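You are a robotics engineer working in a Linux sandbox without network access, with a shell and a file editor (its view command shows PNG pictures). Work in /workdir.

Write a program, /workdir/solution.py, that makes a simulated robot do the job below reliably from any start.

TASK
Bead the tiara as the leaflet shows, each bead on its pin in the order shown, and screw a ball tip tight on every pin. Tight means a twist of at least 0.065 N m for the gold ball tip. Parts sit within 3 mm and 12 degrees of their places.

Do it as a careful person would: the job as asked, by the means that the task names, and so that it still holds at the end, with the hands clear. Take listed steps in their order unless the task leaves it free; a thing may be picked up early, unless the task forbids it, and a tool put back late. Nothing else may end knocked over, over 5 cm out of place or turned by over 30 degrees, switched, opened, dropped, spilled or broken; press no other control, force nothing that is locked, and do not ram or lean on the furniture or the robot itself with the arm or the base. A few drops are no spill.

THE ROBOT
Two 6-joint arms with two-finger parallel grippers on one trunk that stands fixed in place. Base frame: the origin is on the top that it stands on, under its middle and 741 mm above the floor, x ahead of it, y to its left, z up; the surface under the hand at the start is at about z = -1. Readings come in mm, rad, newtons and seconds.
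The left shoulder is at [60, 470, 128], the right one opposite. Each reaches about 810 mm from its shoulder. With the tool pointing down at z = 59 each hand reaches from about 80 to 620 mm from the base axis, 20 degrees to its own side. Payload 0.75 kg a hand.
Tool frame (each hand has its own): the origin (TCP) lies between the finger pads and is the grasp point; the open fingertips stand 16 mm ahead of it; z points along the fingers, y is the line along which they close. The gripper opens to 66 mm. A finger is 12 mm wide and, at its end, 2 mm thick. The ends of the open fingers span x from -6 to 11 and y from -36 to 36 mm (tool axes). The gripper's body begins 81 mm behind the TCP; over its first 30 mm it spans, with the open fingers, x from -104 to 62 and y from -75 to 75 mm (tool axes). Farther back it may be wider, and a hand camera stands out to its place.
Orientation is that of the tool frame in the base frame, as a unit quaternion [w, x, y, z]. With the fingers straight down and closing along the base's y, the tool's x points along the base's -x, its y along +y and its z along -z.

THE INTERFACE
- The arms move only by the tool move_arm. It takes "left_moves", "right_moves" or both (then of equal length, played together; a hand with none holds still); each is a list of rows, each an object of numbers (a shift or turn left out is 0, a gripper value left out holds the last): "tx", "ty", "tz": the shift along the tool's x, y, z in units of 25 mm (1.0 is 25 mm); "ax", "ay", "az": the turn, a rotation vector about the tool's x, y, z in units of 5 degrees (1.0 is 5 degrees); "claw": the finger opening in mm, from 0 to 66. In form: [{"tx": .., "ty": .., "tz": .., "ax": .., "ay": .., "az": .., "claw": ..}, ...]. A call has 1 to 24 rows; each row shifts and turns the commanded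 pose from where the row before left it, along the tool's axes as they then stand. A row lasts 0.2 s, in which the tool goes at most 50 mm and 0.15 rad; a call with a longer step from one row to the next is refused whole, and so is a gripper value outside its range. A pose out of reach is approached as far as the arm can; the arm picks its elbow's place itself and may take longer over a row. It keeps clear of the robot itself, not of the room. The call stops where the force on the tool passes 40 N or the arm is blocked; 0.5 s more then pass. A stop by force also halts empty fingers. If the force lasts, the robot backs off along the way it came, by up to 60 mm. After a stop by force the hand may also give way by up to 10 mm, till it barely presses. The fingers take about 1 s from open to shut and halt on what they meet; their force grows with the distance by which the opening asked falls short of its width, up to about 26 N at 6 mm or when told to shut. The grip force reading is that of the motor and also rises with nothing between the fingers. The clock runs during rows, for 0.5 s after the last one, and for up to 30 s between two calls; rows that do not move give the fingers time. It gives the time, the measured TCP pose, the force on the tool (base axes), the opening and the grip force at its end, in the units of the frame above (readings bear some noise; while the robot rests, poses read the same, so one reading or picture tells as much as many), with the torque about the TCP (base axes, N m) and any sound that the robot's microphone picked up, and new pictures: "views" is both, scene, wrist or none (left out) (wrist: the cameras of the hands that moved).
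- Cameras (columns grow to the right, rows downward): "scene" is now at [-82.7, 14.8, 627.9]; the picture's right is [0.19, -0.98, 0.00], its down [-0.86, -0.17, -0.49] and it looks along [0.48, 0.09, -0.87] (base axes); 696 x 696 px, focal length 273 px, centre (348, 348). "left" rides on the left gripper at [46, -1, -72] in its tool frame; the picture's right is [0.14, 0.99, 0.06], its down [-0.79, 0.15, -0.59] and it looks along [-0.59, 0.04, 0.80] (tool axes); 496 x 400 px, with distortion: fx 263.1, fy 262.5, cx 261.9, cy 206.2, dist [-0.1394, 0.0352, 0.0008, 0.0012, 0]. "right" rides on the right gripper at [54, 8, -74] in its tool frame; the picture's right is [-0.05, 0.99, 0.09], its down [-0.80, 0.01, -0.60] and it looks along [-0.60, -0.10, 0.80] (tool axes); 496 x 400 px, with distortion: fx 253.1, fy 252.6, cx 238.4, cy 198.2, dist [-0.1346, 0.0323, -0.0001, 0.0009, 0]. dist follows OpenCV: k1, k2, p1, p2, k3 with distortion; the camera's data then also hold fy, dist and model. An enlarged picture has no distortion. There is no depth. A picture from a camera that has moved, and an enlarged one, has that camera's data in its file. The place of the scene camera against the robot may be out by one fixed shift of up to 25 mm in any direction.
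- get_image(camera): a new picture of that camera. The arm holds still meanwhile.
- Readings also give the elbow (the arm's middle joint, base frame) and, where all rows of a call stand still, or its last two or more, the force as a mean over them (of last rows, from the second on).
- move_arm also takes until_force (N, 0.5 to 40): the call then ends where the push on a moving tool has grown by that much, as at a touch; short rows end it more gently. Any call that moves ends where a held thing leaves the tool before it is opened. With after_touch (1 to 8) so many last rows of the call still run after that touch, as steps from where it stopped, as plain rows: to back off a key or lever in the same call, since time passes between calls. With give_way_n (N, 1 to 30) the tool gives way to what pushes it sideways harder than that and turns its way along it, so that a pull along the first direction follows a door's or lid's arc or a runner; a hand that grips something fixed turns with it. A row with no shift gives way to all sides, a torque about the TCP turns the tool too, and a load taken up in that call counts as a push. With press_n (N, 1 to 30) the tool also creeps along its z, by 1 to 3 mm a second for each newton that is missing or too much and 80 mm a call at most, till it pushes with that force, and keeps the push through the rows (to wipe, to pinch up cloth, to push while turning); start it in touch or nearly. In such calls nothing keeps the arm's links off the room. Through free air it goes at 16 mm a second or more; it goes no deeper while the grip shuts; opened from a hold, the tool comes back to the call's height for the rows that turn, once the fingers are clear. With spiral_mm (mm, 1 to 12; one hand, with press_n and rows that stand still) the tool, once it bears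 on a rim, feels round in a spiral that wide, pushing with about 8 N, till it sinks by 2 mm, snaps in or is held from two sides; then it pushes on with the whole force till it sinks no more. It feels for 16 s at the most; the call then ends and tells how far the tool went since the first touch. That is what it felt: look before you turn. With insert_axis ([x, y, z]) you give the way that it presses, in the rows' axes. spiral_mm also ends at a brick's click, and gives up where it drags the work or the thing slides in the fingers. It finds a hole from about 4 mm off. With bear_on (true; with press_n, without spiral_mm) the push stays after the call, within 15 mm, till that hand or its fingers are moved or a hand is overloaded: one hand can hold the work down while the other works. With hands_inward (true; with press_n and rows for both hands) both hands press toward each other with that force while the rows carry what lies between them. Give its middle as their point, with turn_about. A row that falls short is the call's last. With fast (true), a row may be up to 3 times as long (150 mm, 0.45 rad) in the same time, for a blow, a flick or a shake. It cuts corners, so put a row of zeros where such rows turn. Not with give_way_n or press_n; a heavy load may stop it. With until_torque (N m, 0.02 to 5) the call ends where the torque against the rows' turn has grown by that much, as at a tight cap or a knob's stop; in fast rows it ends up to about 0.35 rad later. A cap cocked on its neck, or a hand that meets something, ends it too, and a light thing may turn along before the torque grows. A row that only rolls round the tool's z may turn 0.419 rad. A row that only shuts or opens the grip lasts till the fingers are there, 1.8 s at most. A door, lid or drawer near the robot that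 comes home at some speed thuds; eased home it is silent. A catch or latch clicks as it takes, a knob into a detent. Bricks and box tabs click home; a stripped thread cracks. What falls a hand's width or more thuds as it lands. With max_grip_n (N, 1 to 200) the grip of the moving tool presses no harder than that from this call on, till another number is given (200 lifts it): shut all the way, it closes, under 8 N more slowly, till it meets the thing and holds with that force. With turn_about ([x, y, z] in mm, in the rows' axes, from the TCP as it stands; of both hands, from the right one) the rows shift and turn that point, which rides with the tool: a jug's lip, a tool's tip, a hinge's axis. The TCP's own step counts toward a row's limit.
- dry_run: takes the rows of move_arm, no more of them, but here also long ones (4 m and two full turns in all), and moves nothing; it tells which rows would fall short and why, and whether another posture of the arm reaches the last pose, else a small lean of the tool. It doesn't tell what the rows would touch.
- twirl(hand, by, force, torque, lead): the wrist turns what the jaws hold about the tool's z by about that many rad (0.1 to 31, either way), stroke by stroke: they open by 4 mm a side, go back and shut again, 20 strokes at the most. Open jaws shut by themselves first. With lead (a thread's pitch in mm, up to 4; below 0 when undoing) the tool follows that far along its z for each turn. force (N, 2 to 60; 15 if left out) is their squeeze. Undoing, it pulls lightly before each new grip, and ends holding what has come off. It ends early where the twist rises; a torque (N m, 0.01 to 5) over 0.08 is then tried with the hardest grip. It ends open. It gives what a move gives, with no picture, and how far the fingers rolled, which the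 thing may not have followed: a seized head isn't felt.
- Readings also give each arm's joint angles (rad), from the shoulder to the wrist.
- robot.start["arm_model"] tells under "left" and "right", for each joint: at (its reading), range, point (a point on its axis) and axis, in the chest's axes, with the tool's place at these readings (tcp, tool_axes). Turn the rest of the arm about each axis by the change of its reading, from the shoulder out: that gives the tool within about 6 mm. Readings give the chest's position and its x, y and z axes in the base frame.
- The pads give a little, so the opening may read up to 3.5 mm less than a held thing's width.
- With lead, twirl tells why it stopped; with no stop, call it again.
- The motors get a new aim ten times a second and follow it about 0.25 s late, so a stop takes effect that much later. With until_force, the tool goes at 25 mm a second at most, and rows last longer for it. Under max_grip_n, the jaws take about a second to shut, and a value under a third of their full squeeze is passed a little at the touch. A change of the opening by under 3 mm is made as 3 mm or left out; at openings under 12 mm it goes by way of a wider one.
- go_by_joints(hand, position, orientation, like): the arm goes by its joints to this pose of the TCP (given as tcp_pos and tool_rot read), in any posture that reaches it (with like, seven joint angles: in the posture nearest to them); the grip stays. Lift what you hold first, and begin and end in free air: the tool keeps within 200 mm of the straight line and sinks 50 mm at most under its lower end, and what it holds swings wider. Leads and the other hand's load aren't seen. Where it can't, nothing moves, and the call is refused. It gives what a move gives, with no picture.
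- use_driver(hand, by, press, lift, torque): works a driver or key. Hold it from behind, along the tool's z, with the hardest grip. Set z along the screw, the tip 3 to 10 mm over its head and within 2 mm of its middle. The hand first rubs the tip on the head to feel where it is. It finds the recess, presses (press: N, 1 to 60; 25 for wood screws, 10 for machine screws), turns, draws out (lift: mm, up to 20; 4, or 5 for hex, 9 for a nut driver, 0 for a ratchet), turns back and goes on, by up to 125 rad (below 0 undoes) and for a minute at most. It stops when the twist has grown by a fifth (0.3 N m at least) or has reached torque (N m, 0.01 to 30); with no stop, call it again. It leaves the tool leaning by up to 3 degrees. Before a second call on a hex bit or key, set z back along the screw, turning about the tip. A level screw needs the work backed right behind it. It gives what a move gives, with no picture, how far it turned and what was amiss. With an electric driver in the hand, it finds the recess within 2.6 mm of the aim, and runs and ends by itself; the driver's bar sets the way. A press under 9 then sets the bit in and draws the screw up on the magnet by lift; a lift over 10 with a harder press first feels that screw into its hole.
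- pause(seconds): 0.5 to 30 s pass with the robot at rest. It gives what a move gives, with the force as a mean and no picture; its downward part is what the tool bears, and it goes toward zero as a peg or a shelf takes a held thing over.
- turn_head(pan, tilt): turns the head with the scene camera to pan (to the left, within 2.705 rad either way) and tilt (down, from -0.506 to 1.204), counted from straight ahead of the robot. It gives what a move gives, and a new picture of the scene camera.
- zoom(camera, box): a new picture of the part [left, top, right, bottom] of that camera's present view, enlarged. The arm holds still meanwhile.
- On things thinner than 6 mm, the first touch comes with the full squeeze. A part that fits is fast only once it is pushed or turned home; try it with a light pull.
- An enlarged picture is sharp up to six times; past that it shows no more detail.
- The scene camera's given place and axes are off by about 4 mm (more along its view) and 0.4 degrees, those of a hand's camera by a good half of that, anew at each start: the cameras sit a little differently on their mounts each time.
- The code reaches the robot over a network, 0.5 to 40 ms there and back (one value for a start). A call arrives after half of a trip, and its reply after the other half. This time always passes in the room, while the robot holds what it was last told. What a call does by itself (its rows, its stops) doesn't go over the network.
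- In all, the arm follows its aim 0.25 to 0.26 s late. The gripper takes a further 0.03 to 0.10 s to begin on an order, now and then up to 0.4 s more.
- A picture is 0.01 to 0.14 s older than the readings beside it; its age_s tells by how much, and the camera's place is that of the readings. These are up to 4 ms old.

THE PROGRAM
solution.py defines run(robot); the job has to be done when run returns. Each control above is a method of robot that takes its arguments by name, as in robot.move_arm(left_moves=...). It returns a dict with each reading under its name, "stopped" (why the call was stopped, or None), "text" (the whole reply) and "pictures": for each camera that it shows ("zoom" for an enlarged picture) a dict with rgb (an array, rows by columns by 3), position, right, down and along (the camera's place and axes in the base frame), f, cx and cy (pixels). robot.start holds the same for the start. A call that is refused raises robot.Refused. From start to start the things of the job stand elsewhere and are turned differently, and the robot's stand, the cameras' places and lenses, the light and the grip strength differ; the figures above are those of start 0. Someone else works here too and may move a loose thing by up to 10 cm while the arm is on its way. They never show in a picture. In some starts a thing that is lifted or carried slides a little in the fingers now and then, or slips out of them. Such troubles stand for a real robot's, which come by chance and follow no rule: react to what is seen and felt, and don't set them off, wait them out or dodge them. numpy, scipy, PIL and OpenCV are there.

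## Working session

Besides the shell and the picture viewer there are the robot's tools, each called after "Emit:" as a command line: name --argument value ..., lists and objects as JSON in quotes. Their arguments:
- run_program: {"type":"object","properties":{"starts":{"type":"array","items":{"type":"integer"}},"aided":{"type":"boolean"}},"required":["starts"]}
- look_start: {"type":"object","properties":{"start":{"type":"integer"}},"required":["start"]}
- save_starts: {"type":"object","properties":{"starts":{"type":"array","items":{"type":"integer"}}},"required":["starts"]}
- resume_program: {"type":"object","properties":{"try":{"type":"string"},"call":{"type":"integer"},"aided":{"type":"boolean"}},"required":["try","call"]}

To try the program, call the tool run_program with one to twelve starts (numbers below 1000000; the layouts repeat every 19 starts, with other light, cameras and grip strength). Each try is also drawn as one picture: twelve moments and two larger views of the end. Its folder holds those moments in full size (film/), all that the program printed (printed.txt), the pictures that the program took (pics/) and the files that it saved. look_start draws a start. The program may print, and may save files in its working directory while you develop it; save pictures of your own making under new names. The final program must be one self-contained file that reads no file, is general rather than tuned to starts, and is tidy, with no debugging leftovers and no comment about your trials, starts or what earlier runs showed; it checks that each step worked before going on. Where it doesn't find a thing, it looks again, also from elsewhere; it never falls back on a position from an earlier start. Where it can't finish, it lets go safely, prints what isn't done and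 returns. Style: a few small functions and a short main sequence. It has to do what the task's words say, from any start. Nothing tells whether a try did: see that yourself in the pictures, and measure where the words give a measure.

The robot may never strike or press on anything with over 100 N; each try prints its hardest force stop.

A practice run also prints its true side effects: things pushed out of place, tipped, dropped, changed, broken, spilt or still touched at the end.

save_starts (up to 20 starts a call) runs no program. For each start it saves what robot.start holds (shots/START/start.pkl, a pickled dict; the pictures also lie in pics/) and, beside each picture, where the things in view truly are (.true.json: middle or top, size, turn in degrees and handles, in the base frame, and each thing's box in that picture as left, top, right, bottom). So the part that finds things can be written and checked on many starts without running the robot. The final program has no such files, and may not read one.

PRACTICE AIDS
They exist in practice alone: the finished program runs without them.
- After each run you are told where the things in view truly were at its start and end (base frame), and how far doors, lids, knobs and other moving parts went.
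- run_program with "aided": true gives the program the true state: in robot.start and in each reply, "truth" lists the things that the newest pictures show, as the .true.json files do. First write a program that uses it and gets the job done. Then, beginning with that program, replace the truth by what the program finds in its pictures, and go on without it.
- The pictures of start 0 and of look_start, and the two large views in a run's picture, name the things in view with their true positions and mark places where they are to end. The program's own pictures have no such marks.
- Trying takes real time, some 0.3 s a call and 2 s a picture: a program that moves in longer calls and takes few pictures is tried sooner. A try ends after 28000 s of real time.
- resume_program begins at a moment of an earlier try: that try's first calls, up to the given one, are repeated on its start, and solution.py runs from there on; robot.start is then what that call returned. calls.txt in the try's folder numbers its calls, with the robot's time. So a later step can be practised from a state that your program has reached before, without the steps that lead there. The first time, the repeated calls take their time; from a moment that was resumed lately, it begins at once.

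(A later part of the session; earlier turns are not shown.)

```bash
cd /workdir && cat src/h_mount.py src/i_main.py dbg.py log.py b.sh ed.py dev.py
```

```text
# ---------------------------------------------------------------- threading and screwing

SCREW_GRIP = np.array([0.7, 0, 8.5])
TWIST = 0.085
STANDOFF = 16


def follow_tiara(cell, view):
    """Bring the tiara's pose up to date by a close view; tells how well it fits."""
    tiara, scale = cell.tiara, view.px_per_mm(cell.tiara.pose.p + UP * 30)
    now = Pose([*tiara.pose.p[:2], cell.bench.board.p[2]], turn(UP * rotvec(tiara.pose.R)[2]))
    pose, share = best(view.fit(tiara, start, scale * np.array([2, 1.5, 1, 0.7, 0.6]), [3, 3, 0.4, 0.002, 0.002, 0.03])
                       for start in (now, view.align(tiara, now, 8)))
    if share > 0.3:
        tiara.pose = pose
    return share


def strokes(cell, arm, pin, seat, kind):
    """Each clear screwing stroke round a pin, as its cost, the tool's axes at its start and its angle; best first."""
    ways = cell.bench.stances(arm, Pose(seat), 0, SCREW_GRIP - UP, span(kind), pin, STANDOFF + 6)
    ways = sorted(((-arm.chain.inverse(pose)[5], cost, pose) for cost, pose in ways), key=first)
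    return sorted(((0.2 * max(cost for _, cost, _ in ways[i:j + 1]) - min(end[0] - start[0], 4.5) + 0.01 * (j - i), start[2].R, end[0] - start[0])
                   for i, start in enumerate(ways) for j, end in enumerate(ways)
                   if j > i + 1 and end[0] - start[0] < (j - i + 0.5) * np.radians(15)), key=first)


def mounting(cell, arm, pin, held):
    """The axes with which a tool can put a held part on a pin, or None."""
    kind, tilt = held.kind, tilt_of(held.pose.axis)
    seat = cell.tiara.seat(pin, len(pin.stack), kind)
    if held.crosswise or not kind.is_bead and abs(tilt) > 5:
        return None
    if not kind.is_bead:
        return next((R for _, R, _ in strokes(cell, arm, pin, seat, kind)), None)
    rise = cell.tiara.end(pin)[2] + kind.height / 2 + STANDOFF + 3 - seat[2]
    return next((pose.R for _, pose in cell.bench.stances(arm, Pose(seat), tilt, held.pose.p, span(kind), pin, rise)), None)


def plan(cell, part, pin):
    """Arm, pose and opening for taking a part, and whether it can then go straight to its pin; roomy grips come first."""
    kind, spots, upright = part.kind, cell.bench.clearings(cell.arms, part), part.pose.axis[2] > 0.9
    ends = {**LEANS, "pin": 0} if upright or kind.reach > 1.2 * kind.radius else LEANS
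    for slack, leeway in ((9, 0), (5, 0), (5, 3), (5, 8)):
        grips = list(holds(cell, part, range(-90, 91, 6) if kind.is_bead else range(-138, 139, 6), slack, leeway))
        grips += [] if upright else sorted(crosswise_holds(cell, part, slack, leeway), key=first)[:6]
        for _, end, (arm, pose, opening) in sorted(((cost + ends[end], end, grip) for cost, *grip in grips for end in ends), key=first):
            held = Held(part, pose)
            if (mounting(cell, arm, pin, held) if end == "pin" else placing(cell, arm, held, end, spots)) is not None:
                return arm, pose, opening, end == "pin"
    raise Setback(f"no hand can take the {kind.name}")


def fetch(cell, kind, pin):
    """Get a part into a hand that can put it on a pin, setting it upright or handing it over on the way if need be."""
    part = locate(cell, kind, cell.tiara.pose(pin.foot * [1, 8, 0]))
    for _ in range(7):
        arm, pose, opening, direct = plan(cell, part, pin)
        if take(cell, arm, part, pose, opening):
            if direct:
                return arm
            set_down(cell, arm)
            part = locate(cell, kind, cell.bench.loose[-1].pose.p)
    raise Setback(f"the {kind.name} cannot be brought to the {pin.name} pin")


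def engagement(cell, arm, pin):
    """How far a pin's end has gone into the held part."""
    return cell.tiara.end(pin)[2] + arm.held.kind.height / 2 - arm.tool(arm.held.pose.p)[2]


def enter(cell, arm, pin, nudge):
    """From above a pin, lower the held part onto its end by sight; gives the tool's pose for the moment they meet."""
    tiara, held = cell.tiara, arm.held
    view = arm.look(tiara.end(pin) + UP * 6, 45)
    follow_held(arm, view)
    if follow_tiara(cell, view) <= 0.3:
        raise Setback("the tiara is not where it was")
    R = turn(np.cross(arm.tool.R @ held.pose.axis, UP)) @ arm.tool.R
    meeting = Pose(tiara.end(pin) + UP * held.kind.height / 2 + nudge * unit(np.cross(R[:, 1], UP)) - R @ held.pose.p, R)
    for height in (9, 5.5, 3.5, 2):
        arm.glide(meeting.moved(UP * height))
    arm.glide(meeting.moved(UP * -5.5), touching=True)
    return meeting


def slide_home(cell, arm, pin, meeting):
    """Lower a bead down its pin; tells whether it went all the way."""
    kind = arm.held.kind
    way = cell.tiara.end(pin)[2] + kind.height / 2 - cell.tiara.seat(pin, len(pin.stack), kind)[2] - 1.5
    for asked, further in ((5.5, 10), (10, way)):
        if engagement(cell, arm, pin) < asked - 3.5:
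            return False
        arm.glide(meeting.moved(UP * -further), touching=True)
    return engagement(cell, arm, pin) > way - 6


def start_thread(cell, arm, pin, meeting):
    """Give a ball tip its first turn, if it is seen to sit on the pin's end; tells whether it does."""
    kind, seat = arm.held.kind, cell.tiara.seat(pin, len(pin.stack), arm.held.kind)
    follow_held(arm, arm.look(seat, 25))
    if length(arm.tool(arm.held.pose.p) - seat) > 2.2:
        return False
    arc = strokes(cell, arm, pin, seat, kind)[0][2]
    arm.roll(min(arc, 2.6), until_torque=TWIST)
    arm.grip(span(kind))
    arm.roll(-min(arc, 2.6))
    return True


def mount(cell, arm, pin):
    """Put the held part on a pin and let it go."""
    held, kind = arm.held, arm.held.kind
    R = mounting(cell, arm, pin, held)
    if R is None:
        raise Setback(f"the {kind.name} is held badly for the {pin.name} pin")
    cell.go(arm, Pose(cell.tiara.end(pin) + UP * (kind.height / 2 + STANDOFF) - R @ held.pose.p, R))
    for nudge in (0, 0, 1.2, -1.2, 2.4, -2.4):
        meeting = enter(cell, arm, pin, nudge)
        if (slide_home if kind.is_bead else start_thread)(cell, arm, pin, meeting):
            arm.grip(span(kind))
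            arm.held = None
            pin.stack.append(kind)
            return
        arm.glide(meeting.moved(UP * (STANDOFF - 2)))
    raise Setback(f"the {kind.name} does not go onto the {pin.name} pin")


def sight_top(cell, arm, pin):
    """Where the uppermost part on a pin is seen to be, or None if it is not there."""
    kind, seat = pin.stack[-1], cell.tiara.seat(pin, len(pin.stack) - 1)
    view = arm.look(seat, 22)
    scale = view.px_per_mm(seat)
    pose, share = best(view.fit(kind, start, scale * np.array([2, 1.5, 1, 0.7, 0.5, 0.4]), [3, 3, 0.1, 0.01, 0.01, 0.01])
                       for start in (Pose(seat), view.align(kind, Pose(seat), 5)))
    if share > 0.3 and kind.colour_shows(view, view.project(pose.p), scale, arm.grey):
        return pose.p


def is_on(cell, pin):
    """Whether the uppermost part that is thought to be on a pin is seen there from one of two sides."""
    seat = cell.tiara.seat(pin, len(pin.stack) - 1)
    arm, ways = lookouts(cell, seat, 70)
    for turned in range(2):
        before = arm.tool.R[:, 0]
        cell.go(arm, min(ways, key=lambda way: way[0] + 3 * turned * way[1].R[:, 0] @ before)[1], 45)
        if sight_top(cell, arm, pin) is not None:
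            return True
    return False


def straddle(cell, arm, pin, R):
    """Centre the open fingers on the ball tip of a pin."""
    tiara, place = cell.tiara, len(pin.stack) - 1
    seen = sight_top(cell, arm, pin)
    if seen is None:
        raise Setback(f"the ball tip is not seen on the {pin.name} pin")
    tiara.pose = tiara.pose.moved((seen - tiara.seat(pin, place)) * [1, 1, 0])
    goal = Pose(tiara.seat(pin, place) - UP * 0.6 - R @ SCREW_GRIP, R)
    for _ in range(3):
        if length((goal.p - arm.tool.p) @ R / [1.0, 1.5, 1.8]) > 1 or angle(R[:, 0], arm.tool.R[:, 0]) > 0.1:
            arm.glide(goal)


def tighten(cell, pin):
    """Screw the ball tip of a pin down, stroke by stroke, till it has withstood the twist twice."""
    kind, seat = pin.stack[-1], cell.tiara.seat(pin, len(pin.stack) - 1)
    ways = [(cost + length(arm.tool.p - seat), arm, R, arc) for arm in cell.arms for cost, R, arc in strokes(cell, arm, pin, seat, kind)[:1]]
    if not ways:
        raise Setback(f"no hand can turn the ball tip of the {pin.name} pin")
    (_, arm, R, arc), turned, stops = min(ways, key=first), 0.0, 0
    if length(arm.tool.p - seat) > 18:
        cell.go(arm, Pose(seat + UP * HOVER - R @ SCREW_GRIP, R), span(kind))
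        straddle(cell, arm, pin, R)
    while turned < 12 * np.pi:
        straddle(cell, arm, pin, R)
        arm.grip(0)
        before = arm.q[5]
        stops = (stops + 1) * arm.roll(arc, until_torque=TWIST)
        gripped, stroke = abs(arm.opening - 2 * kind.radius + 1) < 2.5, before - arm.q[5]
        arm.grip(span(kind))
        if stops > 1 and stroke < 0.5 and gripped:
            return
        arm.roll(-stroke)
        turned += max(stroke, 1)
    raise Setback(f"the ball tip of the {pin.name} pin does not get tight")


def withdraw(cell, arm):
    """Lift a hand straight up till it is clear of the floor and of any pin under it."""
    at = arm.tool.p
    tops = [end[2] + 30 for end in map(cell.tiara.end, cell.tiara.pins) if length((end - at)[:2]) < 25]
    height = max([cell.bench.floor(at)[2] + 35, *tops]) - at[2]
    if height > 3:
        arm.rise(height)


# ---------------------------------------------------------------- the job

STEPS = [("centre", "purple bead"), ("left outer", "blue bead"), ("left inner", "red bead"), ("right inner", "red bead"), ("right outer", "blue bead"),
         ("right inner", "white bead"), ("centre", "white bead"), ("left inner", "white bead"), ("centre", "red bead"), ("centre", "blue bead"),
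         ("left inner", "ball tip"), ("right inner", "ball tip"), ("right outer", "ball tip"), ("left outer", "ball tip"), ("centre", "ball tip")]


def let_go(cell):
    """Get both hands empty and clear of the work."""
    for arm in cell.arms:
        if arm.held and arm.opening < 2 * arm.held.kind.radius - 5:
            arm.held = None
        if not arm.held and arm.opening < 20:
            arm.grip(23)
        withdraw(cell, arm)
        if arm.held:
            set_down(cell, arm)
    cell.park(cell.arms)


def put_on(cell, pin, kind):
    """One attempt to get a part onto a pin."""
    arm = fetch(cell, kind, pin)
    mount(cell, arm, pin)
    if kind.is_bead:
        seen = sight_top(cell, arm, pin)
        withdraw(cell, arm)
        if seen is None:
            raise Setback(f"the {kind.name} is not seen on the {pin.name} pin")


def do_step(cell, pin, kind):
    """Put a part on a pin, and tighten it if it is a ball tip; after a setback, look afresh and try again."""
    below = list(pin.stack)
    for attempt in range(8):
        try:
            if attempt:
                let_go(cell)
                pin.stack = below + [kind]
                cell.survey()
            if not attempt or not is_on(cell, pin):
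                pin.stack = list(below)
                put_on(cell, pin, kind)
            if not kind.is_bead:
                tighten(cell, pin)
                for arm in cell.arms:
                    withdraw(cell, arm)
            return
        except Setback as setback:
            print(f"{kind.name} for the {pin.name} pin: {setback}")
    raise Setback("it was tried too often")


def run(robot):
    cell, left = Cell(robot), list(STEPS)
    try:
        cell.get_ready()
        while left:
            name, kind = left[0]
            do_step(cell, next(pin for pin in cell.tiara.pins if pin.name == name), cell.kinds[kind])
            left.pop(0)
    except (Setback, robot.Refused) as setback:
        print(f"Stopped: {setback}")
    try:
        let_go(cell)
    except (Setback, robot.Refused) as setback:
        print(f"The hands are not put away: {setback}")
    print("Not done: " + ", ".join(f"{kind} on the {name} pin" for name, kind in left) if left else "The tiara is finished.")


# ---- development only
import pickle, time, os, sys
TRUTH = [None]; CALLS = [0]
np.set_printoptions(precision=2, suppress=True, linewidth=170)
_N = [0]
def _save(view, tag, **k):
    n = f"v{_N[0]:03d}_{tag}"; _N[0] += 1; view.name = n
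    pic = dict(view.pic); cv2.imwrite(n + ".png", pic.pop("rgb")[:, :, ::-1])
    pic.update(k, cam=(view.camera.p, view.camera.R), hidden=np.packbits(view.hidden > 0)); pickle.dump(pic, open(n + ".pkl", "wb"))
_vi = View.__init__
def _vinit(self, picture, camera): _vi(self, picture, camera); self.pic = picture
View.__init__ = _vinit
_look = Arm.look
def _lk(self, point, radius):
    v = _look(self, point, radius)
    _save(v, self.side[0] + '_' + sys._getframe(1).f_code.co_name, q=self.q, side=self.side, opening=self.opening, tool=(self.tool.p, self.tool.R), eye=(self.eye.p, self.eye.R), point=point, grey=self.grey,
          held=self.held and (self.held.kind.name, self.held.pose.p, self.held.pose.R), truth=TRUTH[0], caller=sys._getframe(1).f_code.co_name, tiara=(CELL.tiara.pose.p, CELL.tiara.pose.R, CELL.tiara.size, [[k.name for k in p.stack] for p in CELL.tiara.pins]))
    return v
Arm.look = _lk
_ci = Cell.__init__
def _cinit(self, robot):
    global CELL
    CELL = self; _ci(self, robot)
Cell.__init__ = _cinit
_ov = Cell.overlook
def _over(self, point, radius):
    v = _ov(self, point, radius); _save(v, "s", point=point); return v
Cell.overlook = _over
def state(c):
    return dict(tiara=(c.tiara.pose.p.tolist(), rotvec(c.tiara.pose.R).tolist(), float(c.tiara.size)), leaflet=(c.bench.leaflet.pose.p.tolist(), rotvec(c.bench.leaflet.pose.R).tolist()),
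                arms=[((a.nominal.at - a.chain.at).tolist(), a.eye.p.tolist(), rotvec(a.eye.R).tolist(), a.grey.tolist()) for a in c.arms])
def restore(c, s):
    P = lambda p, r: Pose(p, turn(r))
    c.tiara.pose, c.tiara.size, c.bench.leaflet.pose = P(*s["tiara"][:2]), s["tiara"][2], P(*s["leaflet"])
    c.bench.board = c.tiara.pose
    for a, (o, p, r, g) in zip(c.arms, s["arms"]): a.chain, a.eye, a.grey = Chain(c.robot.start, a.side, np.array(o)), P(p, r), np.array(g)
def resumed(robot, startfile, statefile):
    now = robot.start; s = pickle.load(open(startfile, 'rb')); s.update({k: v for k, v in now.items() if k != 'pictures'}); robot.start = s
    c = Cell(robot); restore(c, pickle.load(open(statefile, 'rb'))); c.kinds = {name: Kind(name, c.tiara.size) for name in KINDS}
    return c
def show(arm,tag):
    r=arm.reply; s=arm.side; print(tag,'tool',arm.tool.p,'roll',round(arm.q[5],2),'open',arm.opening,'grip',r[s+'_grip_force'],'F',r[s+'_contact_force'],'T',r[s+'_torque'],'t',r['time'])
def extra(r): return ' | '.join(l for l in r['text'].split('\n') if not l.startswith(('left_','right_','chest','head','time')))


def L(*a):
    print(f"[{CALLS[0]} v{_N[0]-1} {time.time()-T0:.0f}s]", *a, flush=True)
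T0 = time.time()
def hook_robot(robot):
    def wrap(name):
        f = getattr(robot, name)
        def g(**k):
            CALLS[0] += 1; r = f(**k)
            if name == 'zoom': TRUTH[0] = r.get('truth')
            if name == 'move_arm':
                e = extra(r)
                if r['stopped'] or any(w in e for w in ('reach', 'short', 'sound', 'thud', 'click', 'crack')): L('   reply:', e[:260])
            return r
        return g
    class R:
        start, Refused = robot.start, robot.Refused
    for n in ('zoom', 'move_arm', 'turn_head', 'pause'): setattr(R, n, staticmethod(wrap(n)))
    return R
def true_of(name, p):
    ts = [t for t in TRUTH[0] or [] if t['name'].endswith(name) and length(np.subtract(t['centre'], p)) < 30]
    t = min(ts, key=lambda t: length(np.subtract(t['centre'], p)), default=None)
    return t and f"true{np.subtract(t['centre'], p).round(1)} tilt {t.get('tilt')} yaw {t['yaw']}"
def azel(a): return f"lean {np.degrees(angle(a, UP)):.0f} az {np.degrees(np.arctan2(a[1], a[0])):.0f}"
def W(name, after, before=None):
    f = globals()[name]
    def g(*a, **k):
        b = before(*a, **k) if before else None
        r = f(*a, **k); after(r, b, *a, **k); return r
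    globals()[name] = g
_learn = Part.learn
def _ln(self, view, pixel):
    sh = _learn(self, view, pixel); o = np.sort(self.votes)[::-1]
    L('  learn', self.kind.name, f"{sh:.2f}", self.pose.p.round(1), azel(self.pose.axis), f"votes {o[0]:.2f} {o[1]:.2f} up {self.votes[0]:.2f}", true_of(self.kind.name, self.pose.p)); return sh
Part.learn = _ln
W('watch', lambda r, b, cell, arm, part: r or L('  NOT SEEN', part.kind.name, part.pose.p, true_of(part.kind.name, part.pose.p)))
W('plan', lambda r, b, cell, part, pin: L(' plan', r[0].side, f"tilt {tilt_of(r[1].R[2]):.0f} phi {tilt_of(Held(part, r[1]).pose.axis):.0f} open {r[2]:.0f}", 'direct' if r[3] else 'stage', 'CROSS' * bool(Held(part, r[1]).crosswise)))
W('take', lambda r, b, cell, arm, *a: L(' take', r, r and (arm.held.pose.p.round(1), arm.opening, arm.reply[arm.side + '_grip_force'])))
W('follow_held', lambda r, b, arm, view: L(f"  held {r:.2f}", arm.held.pose.p.round(1), 'moved', (arm.held.pose.p - b).round(1), azel(arm.tool.R @ arm.held.pose.axis), true_of(arm.held.kind.name, arm.tool(arm.held.pose.p))), lambda arm, view: arm.held.pose.p)
W('follow_tiara', lambda r, b, cell, view: L(f"  tiara {r:.2f} moved", (cell.tiara.pose.p - b.p).round(1), f"{np.degrees(rotvec(cell.tiara.pose.R @ b.R.T)[2]):.1f}", true_of('band', cell.tiara.pose(np.array([-15, 0, 46]) * cell.tiara.size))), lambda cell, view: cell.tiara.pose)
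W('set_down', lambda r, b, cell, arm: L(' set down', cell.bench.loose[-1].pose.p.round(1), azel(arm.tool.R @ b.pose.axis)), lambda cell, arm: arm.held)
W('enter', lambda r, b, cell, arm, pin, nudge: L('  enter', nudge, 'misses', *[m.round(1) for m in MISS[-3:]], 'F', arm.reply[arm.side + '_contact_force']))
W('slide_home', lambda r, b, cell, arm, pin, m: L('  slide', r, *[m.round(1) for m in MISS[-2:]], 'F', arm.reply[arm.side + '_contact_force']))
W('start_thread', lambda r, b, cell, arm, pin, m: L('  start', r, 'off', (b(arm.held.pose.p) - cell.tiara.seat(pin, len(pin.stack), arm.held.kind)).round(1) @ np.eye(3)), lambda cell, arm, pin, m: arm.tool)
W('sight_top', lambda r, b, cell, arm, pin: L('  top', None if r is None else ((r - cell.tiara.seat(pin, len(pin.stack) - 1)).round(1), 'in tool', arm.tool.inverse()(r).round(1)), f"{FIT[0]:.2f}", true_of(pin.stack[-1].name, cell.tiara.seat(pin, len(pin.stack) - 1))))
W('do_step', lambda *a: None, lambda cell, pin, kind: L('STEP', kind.name, pin.name))
MISS, FIT = [], [0]
_best = best
def best(fits):
    r = _best(fits); FIT[0] = r[1]; return r
_glide = Arm.glide
def _gl(self, goal, *a, **k):
    _glide(self, goal, *a, **k); MISS.append(self.tool.p - goal.p)
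Arm.glide = _gl
_roll = Arm.roll
def _rl(self, by, **k):
    q, p = self.q[5], self.tool.p; r = _roll(self, by, **k)
    if by > 0: L(f"  stroke {np.degrees(q - self.q[5]):.0f}/{np.degrees(by):.0f}", r, 'drift', (self.tool.p - p).round(1), 'w', self.opening, 'F', self.reply[self.side + '_contact_force'], 'T', self.reply[self.side + '_torque'][2])
    return r
Arm.roll = _rl
_survey = Cell.survey
def _sur(self):
    _survey(self); pickle.dump(state(self), open('state.pkl', 'wb')); L('survey', [(p.kind.name[:4], *p.pose.p.round().astype(int).tolist()) for p in self.bench.loose])
Cell.survey = _sur
_cal = Cell.calibrate
def _cl(self):
    _cal(self); L('calibrated', self.tiara.pose.p, round(self.tiara.size, 3), *[np.degrees(a.nominal.at - a.chain.at).round(1) for a in self.arms])
Cell.calibrate = _cl
_run = run
def run(robot):
    pickle.dump(robot.start, open('start.pkl', 'wb')); _run(hook_robot(robot)); L('END')
#!/bin/bash
cd /workdir; cat src/*.py "$@" > solution.py; python3 -c "exec(compile(open('solution.py').read(),'solution.py','exec'))" && wc -l solution.py
def sub(f,a,b):
    f='/workdir/'+f; s=open(f).read(); assert s.count(a)==1,(f,a,s.count(a)); open(f,'w').write(s.replace(a,b))
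def between(f,a,b,new):
    f='/workdir/'+f; s=open(f).read(); i=s.index(a); j=s.index(b,i) if b else len(s); open(f,'w').write(s[:i]+new+s[j:])
import glob,os,sys,pickle,time
for f in sorted(glob.glob('/workdir/src/*.py')): exec(compile(open(f).read(),f,'exec'))
np.set_printoptions(precision=2, suppress=True, linewidth=160)
from mont import mont
def load(n):
    p=pickle.load(open(n+'.pkl','rb')); p['rgb']=cv2.imread(n+'.png')[:,:,::-1].copy(); return p
def lv(n):
    p=load(n); v=View(p,Pose(*p['cam']) if 'cam' in p else camera_of(p)); v.pic=p; return v
class FakeRobot:
    def __init__(s,path): s.start=pickle.load(open(path,'rb'))
def draw(view,thing=None,pose=None,reach=3,k=2,crop=None,gamma=1,im=None):
    if im is None:
        im=cv2.resize(np.clip(np.exp(view.log)-15,0,255)[:,:,::-1],None,fx=k,fy=k,interpolation=cv2.INTER_CUBIC)
        im=(255*(np.clip(im,0,255)/255.)**gamma).astype(np.uint8).copy()
    if thing is None: return im
    pts,nrm=thing.outline(view,pose); u=view.project(pts)
    if len(u):
        m,s=view.edges(u,nrm,reach,thing.tint)
        for p,a,b in zip(u,m,s): cv2.circle(im,tuple(int(round(x*16)) for x in (p+.5)*k-.5),16,(0,255,0) if abs(a)<1 and b>.05 else (255,0,255),-1,cv2.LINE_AA,4)
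    if crop is not None and len(u):
        c=((u.max(0)+u.min(0))/2*k); h=(u.max(0)-u.min(0)).max()*k*crop/2
        im=cv2.getRectSubPix(im,(int(2*h),int(2*h)),(float(c[0]),float(c[1])))
    return im
```

Emit:
run_program --starts '[2]' --aided true

```text
start 2: the program ran to its end; ended at 1327 s after 811 calls; force stops 0; side effects: bt tip is still touched; picture: runs/023_start2/film.png
truly, at the start (base frame, mm): large purple bead middle [62.0, -97.0, 9.0], turned -174.0 degrees; white bead middle [27.0, 117.0, 6.0], turned -127.0 degrees; red bead middle [72.0, -165.0, 8.0], turned 4.0 degrees; long blue bead middle [147.0, -4.0, 18.0], turned -27.0 degrees; red bead middle [247.0, 85.0, 19.0], turned 115.0 degrees; white bead middle [349.0, 230.0, 17.0], turned 153.0 degrees; red bead middle [159.0, -296.0, 8.0], turned 158.0 degrees; white bead middle [266.0, 314.0, 6.0], turned 136.0 degrees; long blue bead middle [353.0, 148.0, 18.0], turned 43.0 degrees; long blue bead middle [218.0, -156.0, 18.0], turned 1.0 degrees; gold ball tip middle [185.0, -111.0, 18.0], turned 33.0 degrees; gold ball tip middle [89.0, 23.0, 7.0], turned -13.0 degrees; gold ball tip middle [298.0, 171.0, 18.0], turned 84.0 degrees; gold ball tip middle [341.0, -107.0, 6.0], turned 97.0 degrees; gold ball tip middle [195.0, 254.0, 18.0], turned -68.0 degrees; tiara band middle [230.0, -10.0, 57.0], turned -96.0 degrees
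truly, at the end (base frame, mm): large purple bead middle [179.0, 1.0, 39.0], turned -178.0 degrees; white bead middle [185.0, -38.0, 52.0], turned -144.0 degrees; red bead middle [179.0, 1.0, 70.0], turned -99.0 degrees; long blue bead middle [179.0, 1.0, 88.0], turned -95.0 degrees; red bead middle [196.0, 37.0, 38.0], turned 103.0 degrees; white bead middle [179.0, 1.0, 55.0], turned 137.0 degrees; red bead middle [185.0, -38.0, 38.0], turned -9.0 degrees; white bead middle [196.0, 38.0, 52.0], turned 87.0 degrees; long blue bead middle [230.0, 57.0, 39.0], turned 15.0 degrees; long blue bead middle [212.0, -68.0, 39.0], turned -75.0 degrees; gold ball tip middle [185.0, -39.0, 67.0], turned -165.0 degrees; gold ball tip middle [89.0, 23.0, 7.0], turned -13.0 degrees; gold ball tip middle [299.0, 174.0, 18.0], turned 84.0 degrees; gold ball tip middle [211.0, -65.0, 80.0], turned 119.0 degrees; gold ball tip middle [196.0, 37.0, 67.0], turned 152.0 degrees; tiara band middle [230.0, -7.0, 57.0], turned -98.0 degrees
1.6, -4.5, 16.9]
[785 v235 1612s]   held 0.63 [0.8 0.1 4. ] moved [-0.6  0.  -0.9] lean 1 az -101 true[ 0.7 -4.4 -2.9] tilt 95 yaw 167.0
[785 v235 1612s]   start False off [-0.6 -0.9  6.3]
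[787 v236 1616s]   held 0.67 [0.7 0.1 4. ] moved [-0.1 -0.   0. ] lean 0 az 24 true[ 0.5 -4.2 -3. ] tilt 96 yaw 165.0
[787 v236 1617s]   tiara 0.84 moved [0.1 1.1 0. ] 0.0 true[-0.1 -1.8  0.5] tilt 0 yaw -99.0
[792 v236 1630s]   enter -1.2 misses [0.2 0.4 0.4] [-0.1  0.9  0.9] [0.1 3.6 6.6] F [-0.6, 0.2, 11.7]
[793 v237 1631s]   held 0.87 [0.7 0.1 2.8] moved [ 0.   0.  -1.2] lean 1 az -104 true[ 0.7 -4.3 -2.7] tilt 111 yaw 139.0
[793 v237 1631s]   start False off [0.2 4.9 5.2]
[795 v238 1635s]   held 0.82 [0.6 0.1 2.9] moved [-0.1  0.   0.2] lean 0 az -129 true[ 0.5 -3.9 -2.4] tilt 112 yaw 137.0
[795 v238 1635s]   tiara 0.84 moved [-0.2 -0.1  0. ] -0.0 true[ 0.1 -1.7  0.5] tilt 0 yaw -99.0
[800 v238 1652s]   enter 2.4 misses [0.6 1.2 0.5] [-0.3  0.4  1.4] [-0.4  0.7  8.6] F [-2.1, -5.0, 16.8]
[801 v239 1652s]   held 0.69 [0.4 0.1 2.7] moved [-0.2  0.  -0.3] lean 1 az -107 true[ 0.5 -3.6 -2.8] tilt 112 yaw 137.0
[801 v239 1652s]   start False off [-0.3 -1.8  6.2]
[803 v240 1657s]   held 0.74 [0.4 0.1 2.8] moved [-0.   0.   0.1] lean 0 az 78 true[ 0.4 -3.7 -2.6] tilt 113 yaw 137.0
[803 v240 1657s]   tiara 0.85 moved [ 0.1  0.1 -0. ] -0.2 true[ 0.1 -1.8  0.5] tilt 0 yaw -99.0
[808 v240 1670s]   enter -2.4 misses [0.4 0.  0.5] [ 0.1 -0.   1.7] [0.1 3.3 6.4] F [0.1, 0.9, 11.8]
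[809 v241 1671s]   held 0.70 [0.5 0.  1.9] moved [ 0.1 -0.1 -0.9] lean 1 az -98 true[ 1.3 -3.3 -2.1] tilt 136 yaw 119.0
[809 v241 1671s]   start False off [0.  5.8 4.5]
ball tip for the right outer pin: the ball tip does not go onto the right outer pin
ball tip for the right outer pin: there is no place to set the ball tip down
ball tip for the right outer pin: there is no place to set the ball tip down
ball tip for the right outer pin: there is no place to set the ball tip down
ball tip for the right outer pin: there is no place to set the ball tip down
ball tip for the right outer pin: there is no place to set the ball tip down
ball tip for the right outer pin: there is no place to set the ball tip down
ball tip for the right outer pin: there is no place to set the ball tip down
Stopped: it was tried too often
The hands are not put away: there is no place to set the ball tip down
Not done: ball tip on the right outer pin, ball tip on the left outer pin, ball tip on the centre pin
[811 v241 1690s] END
```

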